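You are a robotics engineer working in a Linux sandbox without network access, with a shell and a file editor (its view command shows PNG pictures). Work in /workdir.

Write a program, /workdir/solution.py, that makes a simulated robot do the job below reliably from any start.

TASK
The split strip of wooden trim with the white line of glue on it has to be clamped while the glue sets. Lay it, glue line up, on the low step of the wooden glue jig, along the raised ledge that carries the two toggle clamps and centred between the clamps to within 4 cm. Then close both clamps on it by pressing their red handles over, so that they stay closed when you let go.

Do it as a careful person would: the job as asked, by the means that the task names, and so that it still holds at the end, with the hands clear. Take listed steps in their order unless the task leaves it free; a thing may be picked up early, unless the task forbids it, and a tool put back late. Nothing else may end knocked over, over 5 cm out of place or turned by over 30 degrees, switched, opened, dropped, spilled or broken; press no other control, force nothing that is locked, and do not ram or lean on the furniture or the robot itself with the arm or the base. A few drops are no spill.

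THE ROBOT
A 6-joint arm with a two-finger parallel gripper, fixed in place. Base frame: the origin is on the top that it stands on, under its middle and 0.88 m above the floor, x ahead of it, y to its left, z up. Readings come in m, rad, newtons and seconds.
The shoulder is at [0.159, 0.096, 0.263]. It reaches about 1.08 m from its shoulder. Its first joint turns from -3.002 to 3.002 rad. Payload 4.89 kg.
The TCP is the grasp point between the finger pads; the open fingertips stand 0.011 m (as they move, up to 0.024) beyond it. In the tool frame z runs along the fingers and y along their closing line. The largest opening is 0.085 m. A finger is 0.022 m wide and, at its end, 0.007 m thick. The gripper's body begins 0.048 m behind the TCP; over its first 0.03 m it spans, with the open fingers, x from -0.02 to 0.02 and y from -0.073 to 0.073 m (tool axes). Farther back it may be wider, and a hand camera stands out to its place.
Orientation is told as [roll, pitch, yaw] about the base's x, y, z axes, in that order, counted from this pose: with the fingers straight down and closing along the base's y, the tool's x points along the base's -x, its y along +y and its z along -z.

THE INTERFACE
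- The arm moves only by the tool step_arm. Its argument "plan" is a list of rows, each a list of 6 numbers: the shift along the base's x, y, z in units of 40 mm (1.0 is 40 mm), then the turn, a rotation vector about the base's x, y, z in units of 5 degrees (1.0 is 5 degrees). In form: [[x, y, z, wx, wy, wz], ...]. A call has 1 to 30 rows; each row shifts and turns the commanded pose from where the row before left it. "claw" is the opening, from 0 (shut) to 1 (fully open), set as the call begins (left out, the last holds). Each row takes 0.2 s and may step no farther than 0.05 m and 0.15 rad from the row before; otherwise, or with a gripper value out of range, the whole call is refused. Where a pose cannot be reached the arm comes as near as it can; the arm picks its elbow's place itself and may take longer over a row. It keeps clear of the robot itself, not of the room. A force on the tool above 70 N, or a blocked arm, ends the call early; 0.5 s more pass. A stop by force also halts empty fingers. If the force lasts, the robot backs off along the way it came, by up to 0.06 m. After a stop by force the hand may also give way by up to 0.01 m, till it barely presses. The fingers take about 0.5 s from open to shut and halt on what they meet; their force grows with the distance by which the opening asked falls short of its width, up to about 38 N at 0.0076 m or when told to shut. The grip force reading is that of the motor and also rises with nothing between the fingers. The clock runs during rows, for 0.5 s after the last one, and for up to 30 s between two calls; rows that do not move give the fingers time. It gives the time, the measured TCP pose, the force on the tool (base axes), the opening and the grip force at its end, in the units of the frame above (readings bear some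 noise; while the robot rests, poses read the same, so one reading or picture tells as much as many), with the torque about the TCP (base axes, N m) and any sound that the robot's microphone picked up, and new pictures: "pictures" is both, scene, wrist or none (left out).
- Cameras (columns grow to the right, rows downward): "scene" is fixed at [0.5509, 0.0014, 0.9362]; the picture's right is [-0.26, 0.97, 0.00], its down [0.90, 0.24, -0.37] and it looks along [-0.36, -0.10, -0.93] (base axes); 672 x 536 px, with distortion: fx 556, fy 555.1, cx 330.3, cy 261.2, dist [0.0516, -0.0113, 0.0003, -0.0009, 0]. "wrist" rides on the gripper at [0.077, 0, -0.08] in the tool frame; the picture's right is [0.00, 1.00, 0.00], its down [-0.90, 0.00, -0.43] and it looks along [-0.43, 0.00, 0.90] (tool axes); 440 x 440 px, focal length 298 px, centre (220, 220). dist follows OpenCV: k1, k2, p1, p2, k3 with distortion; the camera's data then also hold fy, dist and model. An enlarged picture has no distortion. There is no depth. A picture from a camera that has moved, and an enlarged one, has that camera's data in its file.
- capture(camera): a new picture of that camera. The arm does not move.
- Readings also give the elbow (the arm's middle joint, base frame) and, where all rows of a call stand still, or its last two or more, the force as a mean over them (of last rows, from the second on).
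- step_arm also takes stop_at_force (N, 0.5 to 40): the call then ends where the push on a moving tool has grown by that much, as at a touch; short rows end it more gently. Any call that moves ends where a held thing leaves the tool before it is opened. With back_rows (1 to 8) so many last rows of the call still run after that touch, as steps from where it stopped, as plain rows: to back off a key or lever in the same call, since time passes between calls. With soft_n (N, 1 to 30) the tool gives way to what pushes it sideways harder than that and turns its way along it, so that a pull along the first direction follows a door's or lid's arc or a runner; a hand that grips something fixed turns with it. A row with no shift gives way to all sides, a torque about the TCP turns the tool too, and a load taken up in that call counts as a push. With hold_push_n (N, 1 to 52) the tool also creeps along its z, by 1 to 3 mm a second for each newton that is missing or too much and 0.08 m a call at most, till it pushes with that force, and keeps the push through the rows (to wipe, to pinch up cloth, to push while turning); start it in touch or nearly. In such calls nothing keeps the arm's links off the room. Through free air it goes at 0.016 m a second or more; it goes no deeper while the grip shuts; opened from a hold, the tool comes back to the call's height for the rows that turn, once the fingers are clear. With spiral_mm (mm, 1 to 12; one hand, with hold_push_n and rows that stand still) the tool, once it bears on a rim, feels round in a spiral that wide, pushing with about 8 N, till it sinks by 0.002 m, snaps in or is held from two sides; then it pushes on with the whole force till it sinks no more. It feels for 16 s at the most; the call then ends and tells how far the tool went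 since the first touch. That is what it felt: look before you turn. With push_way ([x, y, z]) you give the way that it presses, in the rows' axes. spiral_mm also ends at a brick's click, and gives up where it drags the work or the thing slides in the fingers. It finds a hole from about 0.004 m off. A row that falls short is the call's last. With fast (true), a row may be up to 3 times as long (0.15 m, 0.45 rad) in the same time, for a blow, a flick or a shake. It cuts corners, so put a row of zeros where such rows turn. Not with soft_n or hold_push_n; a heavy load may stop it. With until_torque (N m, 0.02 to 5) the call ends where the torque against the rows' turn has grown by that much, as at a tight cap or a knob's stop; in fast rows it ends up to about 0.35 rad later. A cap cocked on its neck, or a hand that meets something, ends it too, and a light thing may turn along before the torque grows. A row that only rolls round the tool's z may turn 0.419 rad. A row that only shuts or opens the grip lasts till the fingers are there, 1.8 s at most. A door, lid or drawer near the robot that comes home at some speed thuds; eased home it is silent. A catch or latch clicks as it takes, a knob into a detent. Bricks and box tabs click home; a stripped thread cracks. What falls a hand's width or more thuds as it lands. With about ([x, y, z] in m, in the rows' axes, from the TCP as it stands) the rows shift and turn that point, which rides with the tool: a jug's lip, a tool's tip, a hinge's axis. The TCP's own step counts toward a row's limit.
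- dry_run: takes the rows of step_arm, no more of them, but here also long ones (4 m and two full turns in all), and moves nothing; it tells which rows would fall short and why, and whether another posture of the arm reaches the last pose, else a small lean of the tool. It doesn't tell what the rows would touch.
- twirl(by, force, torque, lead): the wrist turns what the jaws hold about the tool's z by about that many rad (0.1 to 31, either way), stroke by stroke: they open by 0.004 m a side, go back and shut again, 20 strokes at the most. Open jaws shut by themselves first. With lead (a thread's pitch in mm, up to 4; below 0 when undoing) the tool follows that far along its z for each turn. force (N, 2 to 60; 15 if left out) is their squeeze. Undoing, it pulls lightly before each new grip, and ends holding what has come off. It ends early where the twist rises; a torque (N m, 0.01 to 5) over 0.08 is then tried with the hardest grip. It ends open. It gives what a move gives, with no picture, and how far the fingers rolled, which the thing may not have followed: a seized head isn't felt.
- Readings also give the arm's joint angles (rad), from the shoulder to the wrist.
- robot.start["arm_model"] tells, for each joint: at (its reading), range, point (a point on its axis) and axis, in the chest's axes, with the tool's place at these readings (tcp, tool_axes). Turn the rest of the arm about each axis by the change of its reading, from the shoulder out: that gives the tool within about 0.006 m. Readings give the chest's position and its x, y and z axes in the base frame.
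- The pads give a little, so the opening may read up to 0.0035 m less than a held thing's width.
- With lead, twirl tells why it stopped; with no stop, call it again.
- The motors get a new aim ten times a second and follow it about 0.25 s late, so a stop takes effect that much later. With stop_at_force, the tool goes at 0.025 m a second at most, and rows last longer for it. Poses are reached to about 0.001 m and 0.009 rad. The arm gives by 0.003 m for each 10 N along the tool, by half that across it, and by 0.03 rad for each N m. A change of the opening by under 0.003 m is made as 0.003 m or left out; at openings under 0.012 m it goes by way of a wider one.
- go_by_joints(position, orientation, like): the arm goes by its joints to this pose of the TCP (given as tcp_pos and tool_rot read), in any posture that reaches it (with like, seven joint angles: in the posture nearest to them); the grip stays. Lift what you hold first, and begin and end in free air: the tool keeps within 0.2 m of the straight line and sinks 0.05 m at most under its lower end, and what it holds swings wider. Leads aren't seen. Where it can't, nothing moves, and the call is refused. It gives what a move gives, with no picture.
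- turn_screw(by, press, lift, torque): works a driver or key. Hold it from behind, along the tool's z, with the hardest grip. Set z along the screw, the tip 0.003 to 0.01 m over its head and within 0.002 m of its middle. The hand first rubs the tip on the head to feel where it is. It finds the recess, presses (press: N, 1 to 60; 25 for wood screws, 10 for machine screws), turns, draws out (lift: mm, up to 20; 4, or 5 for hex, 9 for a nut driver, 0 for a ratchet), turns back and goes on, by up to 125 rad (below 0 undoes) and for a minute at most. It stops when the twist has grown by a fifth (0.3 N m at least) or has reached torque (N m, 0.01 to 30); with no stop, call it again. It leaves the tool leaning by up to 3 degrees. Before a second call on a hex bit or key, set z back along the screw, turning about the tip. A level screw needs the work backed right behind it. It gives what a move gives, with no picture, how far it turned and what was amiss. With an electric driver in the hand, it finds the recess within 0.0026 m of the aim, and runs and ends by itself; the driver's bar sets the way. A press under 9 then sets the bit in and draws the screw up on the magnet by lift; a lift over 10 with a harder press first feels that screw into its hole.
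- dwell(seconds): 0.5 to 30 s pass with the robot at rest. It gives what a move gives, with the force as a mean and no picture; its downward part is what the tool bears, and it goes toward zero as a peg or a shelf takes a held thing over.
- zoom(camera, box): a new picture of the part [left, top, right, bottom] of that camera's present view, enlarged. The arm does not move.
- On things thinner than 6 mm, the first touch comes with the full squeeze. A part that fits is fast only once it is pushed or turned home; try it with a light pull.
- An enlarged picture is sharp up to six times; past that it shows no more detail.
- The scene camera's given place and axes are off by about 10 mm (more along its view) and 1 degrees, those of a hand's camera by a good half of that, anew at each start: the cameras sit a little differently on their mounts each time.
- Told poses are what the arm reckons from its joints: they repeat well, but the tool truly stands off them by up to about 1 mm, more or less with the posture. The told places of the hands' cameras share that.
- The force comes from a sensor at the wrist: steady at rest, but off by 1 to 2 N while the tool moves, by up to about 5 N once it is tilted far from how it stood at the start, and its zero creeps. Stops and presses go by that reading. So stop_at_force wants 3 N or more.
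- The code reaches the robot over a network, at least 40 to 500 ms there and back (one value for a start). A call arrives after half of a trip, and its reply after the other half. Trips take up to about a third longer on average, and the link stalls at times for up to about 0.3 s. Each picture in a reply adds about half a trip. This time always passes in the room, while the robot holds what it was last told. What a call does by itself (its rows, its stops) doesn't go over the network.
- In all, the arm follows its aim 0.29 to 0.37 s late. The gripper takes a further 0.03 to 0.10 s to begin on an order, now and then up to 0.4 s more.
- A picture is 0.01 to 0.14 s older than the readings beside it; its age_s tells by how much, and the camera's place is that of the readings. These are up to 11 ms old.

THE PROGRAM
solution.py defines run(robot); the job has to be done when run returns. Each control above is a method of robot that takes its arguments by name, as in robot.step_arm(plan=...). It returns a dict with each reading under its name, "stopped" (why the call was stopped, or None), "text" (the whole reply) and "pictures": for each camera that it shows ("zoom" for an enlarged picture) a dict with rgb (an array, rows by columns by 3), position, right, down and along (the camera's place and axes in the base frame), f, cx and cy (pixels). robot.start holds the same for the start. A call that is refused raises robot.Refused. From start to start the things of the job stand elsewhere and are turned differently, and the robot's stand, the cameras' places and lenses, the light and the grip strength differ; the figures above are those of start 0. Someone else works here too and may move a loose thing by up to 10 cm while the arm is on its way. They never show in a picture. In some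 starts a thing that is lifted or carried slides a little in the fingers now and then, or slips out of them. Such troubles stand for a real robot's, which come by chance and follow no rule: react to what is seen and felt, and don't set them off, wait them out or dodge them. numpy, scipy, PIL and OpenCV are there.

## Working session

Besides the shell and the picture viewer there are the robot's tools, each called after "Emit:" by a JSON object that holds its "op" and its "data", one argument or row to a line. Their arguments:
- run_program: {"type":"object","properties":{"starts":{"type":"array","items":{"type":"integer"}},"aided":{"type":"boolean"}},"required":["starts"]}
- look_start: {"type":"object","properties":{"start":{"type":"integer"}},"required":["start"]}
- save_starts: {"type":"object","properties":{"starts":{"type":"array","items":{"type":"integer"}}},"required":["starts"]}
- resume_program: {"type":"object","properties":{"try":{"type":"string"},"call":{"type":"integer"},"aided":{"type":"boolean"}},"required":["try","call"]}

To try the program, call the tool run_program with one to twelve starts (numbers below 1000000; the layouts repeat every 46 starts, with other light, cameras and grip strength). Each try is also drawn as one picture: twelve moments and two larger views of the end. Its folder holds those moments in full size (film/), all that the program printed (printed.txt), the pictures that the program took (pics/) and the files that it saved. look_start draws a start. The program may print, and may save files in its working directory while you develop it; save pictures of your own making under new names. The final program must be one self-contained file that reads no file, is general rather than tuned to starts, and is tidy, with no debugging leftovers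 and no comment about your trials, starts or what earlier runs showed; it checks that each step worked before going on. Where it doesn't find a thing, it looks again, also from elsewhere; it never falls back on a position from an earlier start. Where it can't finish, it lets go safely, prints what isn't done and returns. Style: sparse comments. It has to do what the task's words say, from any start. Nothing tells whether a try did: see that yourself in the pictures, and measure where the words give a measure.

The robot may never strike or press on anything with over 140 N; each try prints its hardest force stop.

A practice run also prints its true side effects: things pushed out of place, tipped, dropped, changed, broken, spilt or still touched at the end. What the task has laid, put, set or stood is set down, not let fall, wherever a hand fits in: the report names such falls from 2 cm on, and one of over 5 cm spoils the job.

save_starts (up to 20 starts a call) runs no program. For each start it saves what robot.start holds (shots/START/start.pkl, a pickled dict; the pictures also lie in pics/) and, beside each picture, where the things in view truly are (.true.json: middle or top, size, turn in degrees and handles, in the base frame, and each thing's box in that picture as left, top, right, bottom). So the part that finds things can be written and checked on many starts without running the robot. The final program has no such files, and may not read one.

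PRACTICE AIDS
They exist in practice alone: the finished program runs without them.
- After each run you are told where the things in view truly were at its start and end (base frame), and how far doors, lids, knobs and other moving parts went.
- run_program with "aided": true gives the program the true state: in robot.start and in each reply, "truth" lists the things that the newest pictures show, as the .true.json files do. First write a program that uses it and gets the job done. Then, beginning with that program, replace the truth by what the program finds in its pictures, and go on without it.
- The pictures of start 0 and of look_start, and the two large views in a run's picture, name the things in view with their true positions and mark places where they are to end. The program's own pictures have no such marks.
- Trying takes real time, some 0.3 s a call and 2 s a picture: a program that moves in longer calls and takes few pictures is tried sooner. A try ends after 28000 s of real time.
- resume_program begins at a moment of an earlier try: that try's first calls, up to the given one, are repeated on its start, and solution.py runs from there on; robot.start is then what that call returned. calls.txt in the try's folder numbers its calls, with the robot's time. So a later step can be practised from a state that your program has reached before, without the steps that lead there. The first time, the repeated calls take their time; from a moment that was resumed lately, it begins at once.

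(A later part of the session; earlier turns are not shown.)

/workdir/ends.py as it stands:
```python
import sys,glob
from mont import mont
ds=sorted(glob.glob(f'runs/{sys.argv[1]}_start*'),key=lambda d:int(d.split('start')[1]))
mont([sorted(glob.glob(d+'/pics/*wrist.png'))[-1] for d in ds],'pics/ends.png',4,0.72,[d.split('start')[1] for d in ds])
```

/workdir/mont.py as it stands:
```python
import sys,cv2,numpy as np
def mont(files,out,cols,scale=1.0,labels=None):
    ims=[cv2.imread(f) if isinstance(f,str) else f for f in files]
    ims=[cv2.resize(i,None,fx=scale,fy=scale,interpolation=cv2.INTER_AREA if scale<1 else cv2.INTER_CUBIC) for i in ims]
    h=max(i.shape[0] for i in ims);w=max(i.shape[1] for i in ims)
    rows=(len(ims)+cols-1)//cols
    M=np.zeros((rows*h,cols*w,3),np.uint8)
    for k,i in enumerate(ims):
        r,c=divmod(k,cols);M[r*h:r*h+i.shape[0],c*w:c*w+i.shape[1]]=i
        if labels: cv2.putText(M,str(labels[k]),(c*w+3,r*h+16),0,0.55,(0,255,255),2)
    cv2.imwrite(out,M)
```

Emit:
{"op": "run_program", "data": {
  "starts": [71,74,75,76,78,79,81,83,85,87,90,46]
}}

```text
start 71: the program ran to its end; ended at 110 s after 75 calls; force stops 0; side effects: none; picture: runs/025_start71/film.png
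truly, at the start (base frame, m): split pine trim middle [0.35, 0.071, 0.011], turned -18.0 degrees; glue jig bed top [0.43, -0.065, 0.018], turned -180.0 degrees; left toggle clamp middle [0.52, -0.187, 0.143], turned to -80.0 degrees (shut -80.0, open 0.0); right toggle clamp middle [0.34, -0.187, 0.143], turned to -80.0 degrees (shut -80.0, open 0.0); left toggle clamp rubber pad middle [0.52, -0.096, 0.128], slid to -0.0 (shut 0.0, open 0.007); left toggle clamp arm middle [0.52, -0.129, 0.107], turned to -69.4 degrees (shut -75.0, open 4.0); sanding block middle [0.615, 0.087, 0.015], turned 90.0 degrees; right toggle clamp rubber pad middle [0.34, -0.096, 0.128], slid to -0.0 (shut 0.0, open 0.007); right toggle clamp arm middle [0.34, -0.129, 0.107], turned to -69.4 degrees (shut -75.0, open 4.0)
truly, at the end (base frame, m): split pine trim middle [0.437, -0.076, 0.029], turned 0.0 degrees; glue jig bed top [0.43, -0.065, 0.018], turned -180.0 degrees; left toggle clamp middle [0.52, -0.076, 0.121], turned to 0.0 degrees (shut -80.0, open 0.0); right toggle clamp middle [0.34, -0.076, 0.121], turned to 0.0 degrees (shut -80.0, open 0.0); left toggle clamp arm middle [0.52, -0.101, 0.066], turned to -0.0 degrees (shut -75.0, open 4.0); left toggle clamp rubber pad middle [0.52, -0.07, 0.045], slid to 0.0026 (shut 0.0, open 0.007); right toggle clamp arm middle [0.34, -0.101, 0.066], turned to -0.0 degrees (shut -75.0, open 4.0); right toggle clamp rubber pad middle [0.34, -0.07, 0.045], slid to 0.0026 (shut 0.0, open 0.007); sanding block middle [0.615, 0.087, 0.015], turned 90.0 degrees
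truly, parts that move: left toggle clamp turns from -80 (shut) to 0 (open) degrees: -80 at the start, -80 to 0 on the way, 0 at the end; right toggle clamp turns from -80 (shut) to 0 (open) degrees: -80 at the start, -80 to 0 on the way, 0 at the end; left toggle clamp rubber pad slides from 0 (shut) to 7 (open) mm: -0 at the start, -0 to 2.6 on the way, 2.6 at the end; left toggle clamp arm turns from -75 (shut) to 4 (open) degrees: -69.4 at the start, -69.4 to -0 on the way, -0 at the end; right toggle clamp rubber pad slides from 0 (shut) to 7 (open) mm: -0 at the start, -0 to 2.6 on the way, 2.6 at the end; right toggle clamp arm turns from -75 (shut) to 4 (open) degrees: -69.4 at the start, -69.4 to -0 on the way, -0 at the end; brass hinges drawer slides from 0 (shut) to 380 (open) mm: 0 at the start, 0 to 0 on the way, 0 at the end
The trim lies along the ledge and both clamps are closed.

start 74: the program ran to its end; ended at 131 s after 91 calls; force stops 0; side effects: none; picture: runs/025_start74/film.png
truly, at the start (base frame, m): split pine trim middle [0.304, 0.112, 0.011], turned -3.0 degrees; glue jig bed top [0.43, -0.065, 0.018], turned -180.0 degrees; left toggle clamp middle [0.52, -0.187, 0.143], turned to -80.0 degrees (shut -80.0, open 0.0); right toggle clamp middle [0.34, -0.187, 0.143], turned to -80.0 degrees (shut -80.0, open 0.0); right toggle clamp arm middle [0.34, -0.129, 0.107], turned to -69.4 degrees (shut -75.0, open 4.0); right toggle clamp rubber pad middle [0.34, -0.096, 0.128], slid to -0.0 (shut 0.0, open 0.007); left toggle clamp arm middle [0.52, -0.129, 0.107], turned to -69.4 degrees (shut -75.0, open 4.0); left toggle clamp rubber pad middle [0.52, -0.096, 0.128], slid to -0.0 (shut 0.0, open 0.007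)
truly, at the end (base frame, m): split pine trim middle [0.437, -0.075, 0.029], turned -1.0 degrees; glue jig bed top [0.43, -0.065, 0.018], turned -180.0 degrees; left toggle clamp middle [0.52, -0.076, 0.121], turned to 0.0 degrees (shut -80.0, open 0.0); right toggle clamp middle [0.34, -0.076, 0.121], turned to 0.0 degrees (shut -80.0, open 0.0); left toggle clamp arm middle [0.52, -0.101, 0.066], turned to -0.0 degrees (shut -75.0, open 4.0); left toggle clamp rubber pad middle [0.52, -0.07, 0.045], slid to 0.0026 (shut 0.0, open 0.007); right toggle clamp arm middle [0.34, -0.101, 0.066], turned to -0.0 degrees (shut -75.0, open 4.0); right toggle clamp rubber pad middle [0.34, -0.07, 0.045], slid to 0.0026 (shut 0.0, open 0.007); sanding block middle [0.615, 0.085, 0.015], turned 90.0 degrees; brass hinges drawer middle [0.377, -0.022, -0.133], slid to 0.0 (shut 0.0, open 0.38)
truly, parts that move: left toggle clamp turns from -80 (shut) to 0 (open) degrees: -80 at the start, -80 to 0 on the way, 0 at the end; right toggle clamp turns from -80 (shut) to 0 (open) degrees: -80 at the start, -80 to 0 on the way, 0 at the end; right toggle clamp arm turns from -75 (shut) to 4 (open) degrees: -69.4 at the start, -69.4 to -0 on the way, -0 at the end; right toggle clamp rubber pad slides from 0 (shut) to 7 (open) mm: -0 at the start, -0 to 2.6 on the way, 2.6 at the end; left toggle clamp arm turns from -75 (shut) to 4 (open) degrees: -69.4 at the start, -69.4 to -0 on the way, -0 at the end; left toggle clamp rubber pad slides from 0 (shut) to 7 (open) mm: -0 at the start, -0 to 2.6 on the way, 2.6 at the end; brass hinges drawer slides from 0 (shut) to 380 (open) mm: 0 at the start, 0 to 0 on the way, 0 at the end
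The trim slipped out of the fingers.
The trim lies along the ledge and both clamps are closed.

start 75: the program ran to its end; ended at 128 s after 88 calls; force stops 0; side effects: none; picture: runs/025_start75/film.png
truly, at the start (base frame, m): split pine trim middle [0.345, 0.05, 0.011], turned -179.0 degrees; glue jig bed top [0.43, -0.065, 0.018], turned -180.0 degrees; left toggle clamp middle [0.52, -0.187, 0.143], turned to -80.0 degrees (shut -80.0, open 0.0); right toggle clamp middle [0.34, -0.187, 0.143], turned to -80.0 degrees (shut -80.0, open 0.0); left toggle clamp rubber pad middle [0.52, -0.096, 0.128], slid to -0.0 (shut 0.0, open 0.007); right toggle clamp rubber pad middle [0.34, -0.096, 0.128], slid to -0.0 (shut 0.0, open 0.007); left toggle clamp arm middle [0.52, -0.129, 0.107], turned to -69.4 degrees (shut -75.0, open 4.0); right toggle clamp arm middle [0.34, -0.129, 0.107], turned to -69.4 degrees (shut -75.0, open 4.0); sanding block middle [0.615, 0.046, 0.015], turned 90.0 degrees
truly, at the end (base frame, m): split pine trim middle [0.417, -0.076, 0.029], turned 180.0 degrees; glue jig bed top [0.43, -0.065, 0.018], turned -180.0 degrees; left toggle clamp middle [0.52, -0.076, 0.121], turned to 0.0 degrees (shut -80.0, open 0.0); right toggle clamp middle [0.34, -0.076, 0.121], turned to 0.0 degrees (shut -80.0, open 0.0); left toggle clamp arm middle [0.52, -0.101, 0.066], turned to -0.0 degrees (shut -75.0, open 4.0); left toggle clamp rubber pad middle [0.52, -0.07, 0.045], slid to 0.0026 (shut 0.0, open 0.007); right toggle clamp arm middle [0.34, -0.101, 0.066], turned to -0.0 degrees (shut -75.0, open 4.0); right toggle clamp rubber pad middle [0.34, -0.07, 0.045], slid to 0.0026 (shut 0.0, open 0.007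); sanding block middle [0.615, 0.046, 0.015], turned 90.0 degrees; brass hinges drawer middle [0.377, -0.022, -0.133], slid to 0.0 (shut 0.0, open 0.38)
truly, parts that move: left toggle clamp turns from -80 (shut) to 0 (open) degrees: -80 at the start, -80 to 0 on the way, 0 at the end; right toggle clamp turns from -80 (shut) to 0 (open) degrees: -80 at the start, -80 to 0 on the way, 0 at the end; left toggle clamp rubber pad slides from 0 (shut) to 7 (open) mm: -0 at the start, -0 to 2.6 on the way, 2.6 at the end; right toggle clamp rubber pad slides from 0 (shut) to 7 (open) mm: -0 at the start, -0 to 2.6 on the way, 2.6 at the end; left toggle clamp arm turns from -75 (shut) to 4 (open) degrees: -69.4 at the start, -69.4 to -0 on the way, -0 at the end; right toggle clamp arm turns from -75 (shut) to 4 (open) degrees: -69.4 at the start, -69.4 to -0 on the way, -0 at the end; brass hinges drawer slides from 0 (shut) to 380 (open) mm: 0 at the start, 0 to 0 on the way, 0 at the end; barrel bolts drawer slides from 0 (shut) to 380 (open) mm: 0 at the start, 0 to 0 on the way, 0 at the end
The trim lies along the ledge and both clamps are closed.

start 76: the program ran to its end; ended at 180 s after 125 calls; force stops 0; side effects: none; picture: runs/025_start76/film.png
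truly, at the start (base frame, m): split pine trim middle [0.406, 0.104, 0.011], turned 10.0 degrees; glue jig bed top [0.43, -0.065, 0.018], turned -180.0 degrees; left toggle clamp middle [0.52, -0.187, 0.143], turned to -80.0 degrees (shut -80.0, open 0.0); right toggle clamp middle [0.34, -0.187, 0.143], turned to -80.0 degrees (shut -80.0, open 0.0); left toggle clamp rubber pad middle [0.52, -0.096, 0.128], slid to -0.0 (shut 0.0, open 0.007); left toggle clamp arm middle [0.52, -0.129, 0.107], turned to -69.4 degrees (shut -75.0, open 4.0); right toggle clamp rubber pad middle [0.34, -0.096, 0.128], slid to -0.0 (shut 0.0, open 0.007); right toggle clamp arm middle [0.34, -0.129, 0.107], turned to -69.4 degrees (shut -75.0, open 4.0); sanding block middle [0.615, 0.049, 0.015], turned 90.0 degrees
truly, at the end (base frame, m): split pine trim middle [0.437, -0.075, 0.029], turned 0.0 degrees; glue jig bed top [0.43, -0.065, 0.018], turned -180.0 degrees; left toggle clamp middle [0.52, -0.076, 0.121], turned to 0.0 degrees (shut -80.0, open 0.0); right toggle clamp middle [0.34, -0.076, 0.121], turned to 0.0 degrees (shut -80.0, open 0.0); left toggle clamp arm middle [0.52, -0.101, 0.066], turned to -0.0 degrees (shut -75.0, open 4.0); left toggle clamp rubber pad middle [0.52, -0.07, 0.045], slid to 0.0026 (shut 0.0, open 0.007); right toggle clamp arm middle [0.34, -0.101, 0.066], turned to -0.0 degrees (shut -75.0, open 4.0); right toggle clamp rubber pad middle [0.34, -0.07, 0.045], slid to 0.0026 (shut 0.0, open 0.007); sanding block middle [0.615, 0.049, 0.015], turned 90.0 degrees; brass hinges drawer middle [0.377, -0.022, -0.133], slid to 0.0 (shut 0.0, open 0.38)
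truly, parts that move: left toggle clamp turns from -80 (shut) to 0 (open) degrees: -80 at the start, -80 to 0 on the way, 0 at the end; right toggle clamp turns from -80 (shut) to 0 (open) degrees: -80 at the start, -80 to 0 on the way, 0 at the end; left toggle clamp rubber pad slides from 0 (shut) to 7 (open) mm: -0 at the start, -0 to 2.6 on the way, 2.6 at the end; left toggle clamp arm turns from -75 (shut) to 4 (open) degrees: -69.4 at the start, -69.4 to -0 on the way, -0 at the end; right toggle clamp rubber pad slides from 0 (shut) to 7 (open) mm: -0 at the start, -0 to 2.6 on the way, 2.6 at the end; right toggle clamp arm turns from -75 (shut) to 4 (open) degrees: -69.4 at the start, -69.4 to -0 on the way, -0 at the end; brass hinges drawer slides from 0 (shut) to 380 (open) mm: 0 at the start, 0 to 0 on the way, 0 at the end; barrel bolts drawer slides from 0 (shut) to 380 (open) mm: 0 at the start, 0 to 0 on the way, 0 at the end
The trim slipped out of the fingers.
The trim slipped out of the fingers.
The trim lies along the ledge and both clamps are closed.

start 78: the program ran to its end; ended at 140 s after 75 calls; force stops 0; side effects: none; picture: runs/025_start78/film.png
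truly, at the start (base frame, m): split pine trim middle [0.383, 0.091, 0.011], turned 0.0 degrees; glue jig bed top [0.38, -0.065, 0.018], turned -180.0 degrees; left toggle clamp middle [0.47, -0.187, 0.143], turned to -80.0 degrees (shut -80.0, open 0.0); right toggle clamp middle [0.29, -0.187, 0.143], turned to -80.0 degrees (shut -80.0, open 0.0); left toggle clamp rubber pad middle [0.47, -0.096, 0.128], slid to -0.0 (shut 0.0, open 0.007); left toggle clamp arm middle [0.47, -0.129, 0.107], turned to -69.4 degrees (shut -75.0, open 4.0); right toggle clamp rubber pad middle [0.29, -0.096, 0.128], slid to -0.0 (shut 0.0, open 0.007); right toggle clamp arm middle [0.29, -0.129, 0.107], turned to -69.4 degrees (shut -75.0, open 4.0); sanding block middle [0.565, 0.098, 0.015], turned 90.0 degrees
truly, at the end (base frame, m): split pine trim middle [0.387, -0.075, 0.029], turned 0.0 degrees; glue jig bed top [0.38, -0.065, 0.018], turned -180.0 degrees; left toggle clamp middle [0.47, -0.076, 0.121], turned to 0.0 degrees (shut -80.0, open 0.0); right toggle clamp middle [0.29, -0.076, 0.121], turned to 0.0 degrees (shut -80.0, open 0.0); left toggle clamp arm middle [0.47, -0.101, 0.066], turned to -0.0 degrees (shut -75.0, open 4.0); left toggle clamp rubber pad middle [0.47, -0.07, 0.045], slid to 0.0026 (shut 0.0, open 0.007); right toggle clamp arm middle [0.29, -0.101, 0.066], turned to -0.0 degrees (shut -75.0, open 4.0); right toggle clamp rubber pad middle [0.29, -0.07, 0.045], slid to 0.0026 (shut 0.0, open 0.007); sanding block middle [0.565, 0.098, 0.015], turned 90.0 degrees; brass hinges drawer middle [0.327, -0.022, -0.133], slid to 0.0 (shut 0.0, open 0.38)
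truly, parts that move: left toggle clamp turns from -80 (shut) to 0 (open) degrees: -80 at the start, -80 to 0 on the way, 0 at the end; right toggle clamp turns from -80 (shut) to 0 (open) degrees: -80 at the start, -80 to 0 on the way, 0 at the end; left toggle clamp rubber pad slides from 0 (shut) to 7 (open) mm: -0 at the start, -0 to 2.6 on the way, 2.6 at the end; left toggle clamp arm turns from -75 (shut) to 4 (open) degrees: -69.4 at the start, -69.4 to -0 on the way, -0 at the end; right toggle clamp rubber pad slides from 0 (shut) to 7 (open) mm: -0 at the start, -0 to 2.6 on the way, 2.6 at the end; right toggle clamp arm turns from -75 (shut) to 4 (open) degrees: -69.4 at the start, -69.4 to -0 on the way, -0 at the end; brass hinges drawer slides from 0 (shut) to 380 (open) mm: 0 at the start, 0 to 0 on the way, 0 at the end
The trim lies along the ledge and both clamps are closed.

start 79: the program ran to its end; ended at 135 s after 94 calls; force stops 0; side effects: none; picture: runs/025_start79/film.png
truly, at the start (base frame, m): split pine trim middle [0.218, 0.241, 0.011], turned -119.0 degrees; glue jig bed top [0.35, 0.187, 0.018], turned -135.0 degrees; left toggle clamp middle [0.5, 0.165, 0.143], turned to -80.0 degrees (shut -80.0, open 0.0); right toggle clamp middle [0.373, 0.037, 0.143], turned to -80.0 degrees (shut -80.0, open 0.0); left toggle clamp rubber pad middle [0.436, 0.229, 0.128], slid to -0.0 (shut 0.0, open 0.007); left toggle clamp arm middle [0.459, 0.206, 0.107], turned to -69.4 degrees (shut -75.0, open 4.0); right toggle clamp rubber pad middle [0.309, 0.101, 0.128], slid to -0.0 (shut 0.0, open 0.007); right toggle clamp arm middle [0.332, 0.078, 0.107], turned to -69.4 degrees (shut -75.0, open 4.0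); sanding block middle [0.403, 0.396, 0.015], turned 135.0 degrees
truly, at the end (base frame, m): split pine trim middle [0.349, 0.169, 0.029], turned -135.0 degrees; glue jig bed top [0.35, 0.187, 0.018], turned -135.0 degrees; left toggle clamp middle [0.422, 0.243, 0.121], turned to 0.0 degrees (shut -80.0, open 0.0); right toggle clamp middle [0.294, 0.116, 0.121], turned to 0.0 degrees (shut -80.0, open 0.0); left toggle clamp arm middle [0.439, 0.226, 0.066], turned to -0.0 degrees (shut -75.0, open 4.0); left toggle clamp rubber pad middle [0.417, 0.247, 0.045], slid to 0.0026 (shut 0.0, open 0.007); right toggle clamp arm middle [0.312, 0.098, 0.066], turned to -0.0 degrees (shut -75.0, open 4.0); right toggle clamp rubber pad middle [0.29, 0.12, 0.045], slid to 0.0026 (shut 0.0, open 0.007); sanding block middle [0.403, 0.396, 0.015], turned 135.0 degrees; brass hinges drawer middle [0.282, 0.181, -0.133], slid to 0.0 (shut 0.0, open 0.38)
truly, parts that move: left toggle clamp turns from -80 (shut) to 0 (open) degrees: -80 at the start, -80 to 0 on the way, 0 at the end; right toggle clamp turns from -80 (shut) to 0 (open) degrees: -80 at the start, -80 to 0 on the way, 0 at the end; left toggle clamp rubber pad slides from 0 (shut) to 7 (open) mm: -0 at the start, -0 to 2.6 on the way, 2.6 at the end; left toggle clamp arm turns from -75 (shut) to 4 (open) degrees: -69.4 at the start, -69.4 to -0 on the way, -0 at the end; right toggle clamp rubber pad slides from 0 (shut) to 7 (open) mm: -0 at the start, -0 to 2.6 on the way, 2.6 at the end; right toggle clamp arm turns from -75 (shut) to 4 (open) degrees: -69.4 at the start, -69.4 to -0 on the way, -0 at the end; brass hinges drawer slides from 0 (shut) to 380 (open) mm: 0 at the start, 0 to 0 on the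 way, 0 at the end; barrel bolts drawer slides from 0 (shut) to 380 (open) mm: 0 at the start, 0 to 0 on the way, 0 at the end
The trim slipped out of the fingers.
The trim lies along the ledge and both clamps are closed.

start 81: the program ran to its end; ended at 112 s after 75 calls; force stops 0; side effects: none; picture: runs/025_start81/film.png
truly, at the start (base frame, m): split pine trim middle [0.394, 0.092, 0.011], turned 161.0 degrees; glue jig bed top [0.43, -0.065, 0.018], turned -180.0 degrees; left toggle clamp middle [0.52, -0.187, 0.143], turned to -80.0 degrees (shut -80.0, open 0.0); right toggle clamp middle [0.34, -0.187, 0.143], turned to -80.0 degrees (shut -80.0, open 0.0); right toggle clamp rubber pad middle [0.34, -0.097, 0.128], slid to -0.0 (shut 0.0, open 0.007); left toggle clamp rubber pad middle [0.52, -0.097, 0.128], slid to -0.0 (shut 0.0, open 0.007); sanding block middle [0.646, 0.07, 0.015], turned 90.0 degrees; right toggle clamp arm middle [0.34, -0.129, 0.107], turned to -69.4 degrees (shut -75.0, open 4.0); left toggle clamp arm middle [0.52, -0.129, 0.107], turned to -69.4 degrees (shut -75.0, open 4.0)
truly, at the end (base frame, m): split pine trim middle [0.417, -0.075, 0.029], turned 180.0 degrees; glue jig bed top [0.43, -0.065, 0.018], turned -180.0 degrees; left toggle clamp middle [0.52, -0.076, 0.121], turned to 0.0 degrees (shut -80.0, open 0.0); right toggle clamp middle [0.34, -0.076, 0.121], turned to 0.0 degrees (shut -80.0, open 0.0); left toggle clamp arm middle [0.52, -0.101, 0.066], turned to -0.0 degrees (shut -75.0, open 4.0); left toggle clamp rubber pad middle [0.52, -0.07, 0.045], slid to 0.0026 (shut 0.0, open 0.007); right toggle clamp arm middle [0.34, -0.101, 0.066], turned to -0.0 degrees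 (shut -75.0, open 4.0); right toggle clamp rubber pad middle [0.34, -0.07, 0.045], slid to 0.0026 (shut 0.0, open 0.007); sanding block middle [0.646, 0.07, 0.015], turned 90.0 degrees
truly, parts that move: left toggle clamp turns from -80 (shut) to 0 (open) degrees: -80 at the start, -80 to 0 on the way, 0 at the end; right toggle clamp turns from -80 (shut) to 0 (open) degrees: -80 at the start, -80 to 0 on the way, 0 at the end; right toggle clamp rubber pad slides from 0 (shut) to 7 (open) mm: -0 at the start, -0 to 2.6 on the way, 2.6 at the end; left toggle clamp rubber pad slides from 0 (shut) to 7 (open) mm: -0 at the start, -0 to 2.6 on the way, 2.6 at the end; right toggle clamp arm turns from -75 (shut) to 4 (open) degrees: -69.4 at the start, -69.4 to -0 on the way, -0 at the end; left toggle clamp arm turns from -75 (shut) to 4 (open) degrees: -69.4 at the start, -69.4 to -0 on the way, -0 at the end; brass hinges drawer slides from 0 (shut) to 380 (open) mm: 0 at the start, 0 to 0 on the way, 0 at the end
The trim lies along the ledge and both clamps are closed.

start 83: the program ran to its end; ended at 126 s after 89 calls; force stops 0; side effects: none; picture: runs/025_start83/film.png
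truly, at the start (base frame, m): split pine trim middle [0.423, 0.075, 0.011], turned -19.0 degrees; glue jig bed top [0.43, -0.065, 0.018], turned -180.0 degrees; left toggle clamp middle [0.52, -0.187, 0.143], turned to -80.0 degrees (shut -80.0, open 0.0); right toggle clamp middle [0.34, -0.187, 0.143], turned to -80.0 degrees (shut -80.0, open 0.0); left toggle clamp arm middle [0.52, -0.129, 0.107], turned to -69.4 degrees (shut -75.0, open 4.0); left toggle clamp rubber pad middle [0.52, -0.096, 0.128], slid to -0.0 (shut 0.0, open 0.007); right toggle clamp arm middle [0.34, -0.129, 0.107], turned to -69.4 degrees (shut -75.0, open 4.0); right toggle clamp rubber pad middle [0.34, -0.096, 0.128], slid to -0.0 (shut 0.0, open 0.007)
truly, at the end (base frame, m): split pine trim middle [0.437, -0.076, 0.029], turned 0.0 degrees; glue jig bed top [0.43, -0.065, 0.018], turned -180.0 degrees; left toggle clamp middle [0.52, -0.076, 0.121], turned to 0.0 degrees (shut -80.0, open 0.0); right toggle clamp middle [0.34, -0.076, 0.121], turned to 0.0 degrees (shut -80.0, open 0.0); left toggle clamp arm middle [0.52, -0.101, 0.066], turned to -0.0 degrees (shut -75.0, open 4.0); left toggle clamp rubber pad middle [0.52, -0.07, 0.045], slid to 0.0026 (shut 0.0, open 0.007); right toggle clamp arm middle [0.34, -0.101, 0.066], turned to -0.0 degrees (shut -75.0, open 4.0); right toggle clamp rubber pad middle [0.34, -0.07, 0.045], slid to 0.0026 (shut 0.0, open 0.007); sanding block middle [0.615, 0.091, 0.015], turned 90.0 degrees; brass hinges drawer middle [0.377, -0.022, -0.133], slid to 0.0 (shut 0.0, open 0.38)
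truly, parts that move: left toggle clamp turns from -80 (shut) to 0 (open) degrees: -80 at the start, -80 to 0 on the way, 0 at the end; right toggle clamp turns from -80 (shut) to 0 (open) degrees: -80 at the start, -80 to 0 on the way, 0 at the end; left toggle clamp arm turns from -75 (shut) to 4 (open) degrees: -69.4 at the start, -69.4 to -0 on the way, -0 at the end; left toggle clamp rubber pad slides from 0 (shut) to 7 (open) mm: -0 at the start, -0 to 2.6 on the way, 2.6 at the end; right toggle clamp arm turns from -75 (shut) to 4 (open) degrees: -69.4 at the start, -69.4 to -0 on the way, -0 at the end; right toggle clamp rubber pad slides from 0 (shut) to 7 (open) mm: -0 at the start, -0 to 2.6 on the way, 2.6 at the end; brass hinges drawer slides from 0 (shut) to 380 (open) mm: 0 at the start, 0 to 0 on the way, 0 at the end
The trim slipped out of the fingers.
The trim lies along the ledge and both clamps are closed.

start 85: the program ran to its end; ended at 130 s after 95 calls; force stops 0; side effects: none; picture: runs/025_start85/film.png
truly, at the start (base frame, m): split pine trim middle [0.374, 0.007, 0.011], turned -9.0 degrees; glue jig bed top [0.38, -0.115, 0.018], turned -180.0 degrees; left toggle clamp middle [0.47, -0.237, 0.143], turned to -80.0 degrees (shut -80.0, open 0.0); right toggle clamp middle [0.29, -0.237, 0.143], turned to -80.0 degrees (shut -80.0, open 0.0); left toggle clamp rubber pad middle [0.47, -0.146, 0.128], slid to -0.0 (shut 0.0, open 0.007); left toggle clamp arm middle [0.47, -0.179, 0.107], turned to -69.4 degrees (shut -75.0, open 4.0); sanding block middle [0.59, 0.02, 0.015], turned 90.0 degrees; right toggle clamp rubber pad middle [0.29, -0.146, 0.128], slid to -0.0 (shut 0.0, open 0.007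); right toggle clamp arm middle [0.29, -0.179, 0.107], turned to -69.4 degrees (shut -75.0, open 4.0)
truly, at the end (base frame, m): split pine trim middle [0.387, -0.125, 0.029], turned 0.0 degrees; glue jig bed top [0.38, -0.115, 0.018], turned -180.0 degrees; left toggle clamp middle [0.47, -0.126, 0.121], turned to 0.0 degrees (shut -80.0, open 0.0); right toggle clamp middle [0.29, -0.126, 0.121], turned to 0.0 degrees (shut -80.0, open 0.0); left toggle clamp arm middle [0.47, -0.151, 0.066], turned to -0.0 degrees (shut -75.0, open 4.0); left toggle clamp rubber pad middle [0.47, -0.12, 0.045], slid to 0.0026 (shut 0.0, open 0.007); right toggle clamp arm middle [0.29, -0.151, 0.066], turned to -0.0 degrees (shut -75.0, open 4.0); right toggle clamp rubber pad middle [0.29, -0.12, 0.045], slid to 0.0026 (shut 0.0, open 0.007); sanding block middle [0.59, 0.02, 0.015], turned 90.0 degrees
truly, parts that move: left toggle clamp turns from -80 (shut) to 0 (open) degrees: -80 at the start, -80 to 0 on the way, 0 at the end; right toggle clamp turns from -80 (shut) to 0 (open) degrees: -80 at the start, -80 to 0 on the way, 0 at the end; left toggle clamp rubber pad slides from 0 (shut) to 7 (open) mm: -0 at the start, -0 to 2.6 on the way, 2.6 at the end; left toggle clamp arm turns from -75 (shut) to 4 (open) degrees: -69.4 at the start, -69.4 to -0 on the way, -0 at the end; right toggle clamp rubber pad slides from 0 (shut) to 7 (open) mm: -0 at the start, -0 to 2.6 on the way, 2.6 at the end; right toggle clamp arm turns from -75 (shut) to 4 (open) degrees: -69.4 at the start, -69.4 to -0 on the way, -0 at the end; brass hinges drawer slides from 0 (shut) to 380 (open) mm: 0 at the start, 0 to 0 on the way, 0 at the end; barrel bolts drawer slides from 0 (shut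) to 380 (open) mm: 0 at the start, 0 to 0 on the way, 0 at the end
The trim lies along the ledge and both clamps are closed.

start 87: the program ran to its end; ended at 104 s after 78 calls; force stops 0; side effects: none; picture: runs/025_start87/film.png
truly, at the start (base frame, m): split pine trim middle [0.355, 0.037, 0.011], turned 176.0 degrees; glue jig bed top [0.43, -0.065, 0.018], turned -180.0 degrees; left toggle clamp middle [0.52, -0.187, 0.143], turned to -80.0 degrees (shut -80.0, open 0.0); right toggle clamp middle [0.34, -0.187, 0.143], turned to -80.0 degrees (shut -80.0, open 0.0); left toggle clamp rubber pad middle [0.52, -0.096, 0.128], slid to -0.0 (shut 0.0, open 0.007); sanding block middle [0.615, 0.058, 0.015], turned 90.0 degrees; left toggle clamp arm middle [0.52, -0.129, 0.107], turned to -69.4 degrees (shut -75.0, open 4.0)
truly, at the end (base frame, m): split pine trim middle [0.416, -0.074, 0.029], turned -180.0 degrees; glue jig bed top [0.43, -0.065, 0.018], turned -180.0 degrees; left toggle clamp middle [0.52, -0.076, 0.121], turned to 0.0 degrees (shut -80.0, open 0.0); right toggle clamp middle [0.34, -0.076, 0.121], turned to 0.0 degrees (shut -80.0, open 0.0); left toggle clamp arm middle [0.52, -0.101, 0.066], turned to -0.0 degrees (shut -75.0, open 4.0); left toggle clamp rubber pad middle [0.52, -0.07, 0.045], slid to 0.0026 (shut 0.0, open 0.007); right toggle clamp arm middle [0.34, -0.101, 0.066], turned to -0.0 degrees (shut -75.0, open 4.0); right toggle clamp rubber pad middle [0.34, -0.07, 0.045], slid to 0.0026 (shut 0.0, open 0.007); sanding block middle [0.615, 0.058, 0.015], turned 90.0 degrees
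truly, parts that move: left toggle clamp turns from -80 (shut) to 0 (open) degrees: -80 at the start, -80 to 0 on the way, 0 at the end; right toggle clamp turns from -80 (shut) to 0 (open) degrees: -80 at the start, -80 to 0 on the way, 0 at the end; left toggle clamp rubber pad slides from 0 (shut) to 7 (open) mm: -0 at the start, -0 to 2.6 on the way, 2.6 at the end; left toggle clamp arm turns from -75 (shut) to 4 (open) degrees: -69.4 at the start, -69.4 to -0 on the way, -0 at the end; right toggle clamp rubber pad slides from 0 (shut) to 7 (open) mm: -0 at the start, -0 to 2.6 on the way, 2.6 at the end; right toggle clamp arm turns from -75 (shut) to 4 (open) degrees: -69.4 at the start, -69.4 to -0 on the way, -0 at the end; brass hinges drawer slides from 0 (shut) to 380 (open) mm: 0 at the start, 0 to 0 on the way, 0 at the end
The trim lies along the ledge and both clamps are closed.

start 90: the program ran to its end; ended at 120 s after 78 calls; force stops 0; side effects: none; picture: runs/025_start90/film.png
truly, at the start (base frame, m): split pine trim middle [0.412, 0.078, 0.011], turned 1.0 degrees; glue jig bed top [0.43, -0.115, 0.018], turned -180.0 degrees; left toggle clamp middle [0.52, -0.237, 0.143], turned to -80.0 degrees (shut -80.0, open 0.0); right toggle clamp middle [0.34, -0.237, 0.143], turned to -80.0 degrees (shut -80.0, open 0.0); left toggle clamp rubber pad middle [0.52, -0.147, 0.128], slid to -0.0 (shut 0.0, open 0.007); left toggle clamp arm middle [0.52, -0.179, 0.107], turned to -69.4 degrees (shut -75.0, open 4.0); right toggle clamp rubber pad middle [0.34, -0.147, 0.128], slid to -0.0 (shut 0.0, open 0.007); right toggle clamp arm middle [0.34, -0.179, 0.107], turned to -69.4 degrees (shut -75.0, open 4.0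)
truly, at the end (base frame, m): split pine trim middle [0.437, -0.125, 0.029], turned 0.0 degrees; glue jig bed top [0.43, -0.115, 0.018], turned -180.0 degrees; left toggle clamp middle [0.52, -0.126, 0.121], turned to 0.0 degrees (shut -80.0, open 0.0); right toggle clamp middle [0.34, -0.126, 0.121], turned to 0.0 degrees (shut -80.0, open 0.0); left toggle clamp arm middle [0.52, -0.151, 0.066], turned to -0.0 degrees (shut -75.0, open 4.0); left toggle clamp rubber pad middle [0.52, -0.12, 0.045], slid to 0.0026 (shut 0.0, open 0.007); right toggle clamp arm middle [0.34, -0.151, 0.066], turned to -0.0 degrees (shut -75.0, open 4.0); right toggle clamp rubber pad middle [0.34, -0.12, 0.045], slid to 0.0026 (shut 0.0, open 0.007); sanding block middle [0.643, 0.02, 0.015], turned 90.0 degrees; brass hinges drawer middle [0.377, -0.072, -0.133], slid to 0.0 (shut 0.0, open 0.38)
truly, parts that move: left toggle clamp turns from -80 (shut) to 0 (open) degrees: -80 at the start, -80 to 0 on the way, 0 at the end; right toggle clamp turns from -80 (shut) to 0 (open) degrees: -80 at the start, -80 to 0 on the way, 0 at the end; left toggle clamp rubber pad slides from 0 (shut) to 7 (open) mm: -0 at the start, -0 to 2.6 on the way, 2.6 at the end; left toggle clamp arm turns from -75 (shut) to 4 (open) degrees: -69.4 at the start, -69.4 to -0 on the way, -0 at the end; right toggle clamp rubber pad slides from 0 (shut) to 7 (open) mm: -0 at the start, -0 to 2.6 on the way, 2.6 at the end; right toggle clamp arm turns from -75 (shut) to 4 (open) degrees: -69.4 at the start, -69.4 to -0 on the way, -0 at the end; brass hinges drawer slides from 0 (shut) to 380 (open) mm: 0 at the start, 0 to 0 on the way, 0 at the end; barrel bolts drawer slides from 0 (shut) to 380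 (open) mm: 0 at the start, 0 to 0 on the way, 0 at the end
The trim lies along the ledge and both clamps are closed.

start 46: the program ran to its end; ended at 143 s after 110 calls; force stops 0; side effects: none; picture: runs/025_start46/film.png
truly, at the start (base frame, m): split pine trim middle [0.389, 0.105, 0.011], turned 180.0 degrees; glue jig bed top [0.38, -0.065, 0.018], turned -180.0 degrees; left toggle clamp middle [0.47, -0.187, 0.143], turned to -80.0 degrees (shut -80.0, open 0.0); right toggle clamp middle [0.29, -0.187, 0.143], turned to -80.0 degrees (shut -80.0, open 0.0); left toggle clamp arm middle [0.47, -0.129, 0.107], turned to -69.4 degrees (shut -75.0, open 4.0); left toggle clamp rubber pad middle [0.47, -0.097, 0.128], slid to -0.0 (shut 0.0, open 0.007); right toggle clamp arm middle [0.29, -0.129, 0.107], turned to -69.4 degrees (shut -75.0, open 4.0); right toggle clamp rubber pad middle [0.29, -0.097, 0.128], slid to -0.0 (shut 0.0, open 0.007)
truly, at the end (base frame, m): split pine trim middle [0.37, -0.076, 0.029], turned -180.0 degrees; glue jig bed top [0.38, -0.065, 0.018], turned -180.0 degrees; left toggle clamp middle [0.47, -0.076, 0.121], turned to 0.0 degrees (shut -80.0, open 0.0); right toggle clamp middle [0.29, -0.076, 0.121], turned to 0.0 degrees (shut -80.0, open 0.0); left toggle clamp arm middle [0.47, -0.101, 0.066], turned to -0.0 degrees (shut -75.0, open 4.0); left toggle clamp rubber pad middle [0.47, -0.07, 0.045], slid to 0.0026 (shut 0.0, open 0.007); right toggle clamp arm middle [0.29, -0.101, 0.066], turned to -0.0 degrees (shut -75.0, open 4.0); right toggle clamp rubber pad middle [0.29, -0.07, 0.045], slid to 0.0026 (shut 0.0, open 0.007); sanding block middle [0.594, 0.07, 0.015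], turned 90.0 degrees; brass hinges drawer middle [0.327, -0.022, -0.133], slid to 0.0 (shut 0.0, open 0.38)
truly, parts that move: left toggle clamp turns from -80 (shut) to 0 (open) degrees: -80 at the start, -80 to 0 on the way, 0 at the end; right toggle clamp turns from -80 (shut) to 0 (open) degrees: -80 at the start, -80 to 0 on the way, 0 at the end; left toggle clamp arm turns from -75 (shut) to 4 (open) degrees: -69.4 at the start, -69.4 to -0 on the way, -0 at the end; left toggle clamp rubber pad slides from 0 (shut) to 7 (open) mm: -0 at the start, -0 to 2.6 on the way, 2.6 at the end; right toggle clamp arm turns from -75 (shut) to 4 (open) degrees: -69.4 at the start, -69.4 to -0 on the way, -0 at the end; right toggle clamp rubber pad slides from 0 (shut) to 7 (open) mm: -0 at the start, -0 to 2.6 on the way, 2.6 at the end; brass hinges drawer slides from 0 (shut) to 380 (open) mm: 0 at the start, 0 to 0 on the way, 0 at the end
The trim lies along the ledge and both clamps are closed.
```

```bash
cd /workdir && python3 ends.py 025 && python3 -c "
import cv2;i=cv2.imread('pics/ends.png');cv2.imwrite('pics/ends25.png',cv2.resize(i,None,fx=0.8,fy=0.8,interpolation=cv2.INTER_AREA))"
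```

```text
(no output)
```

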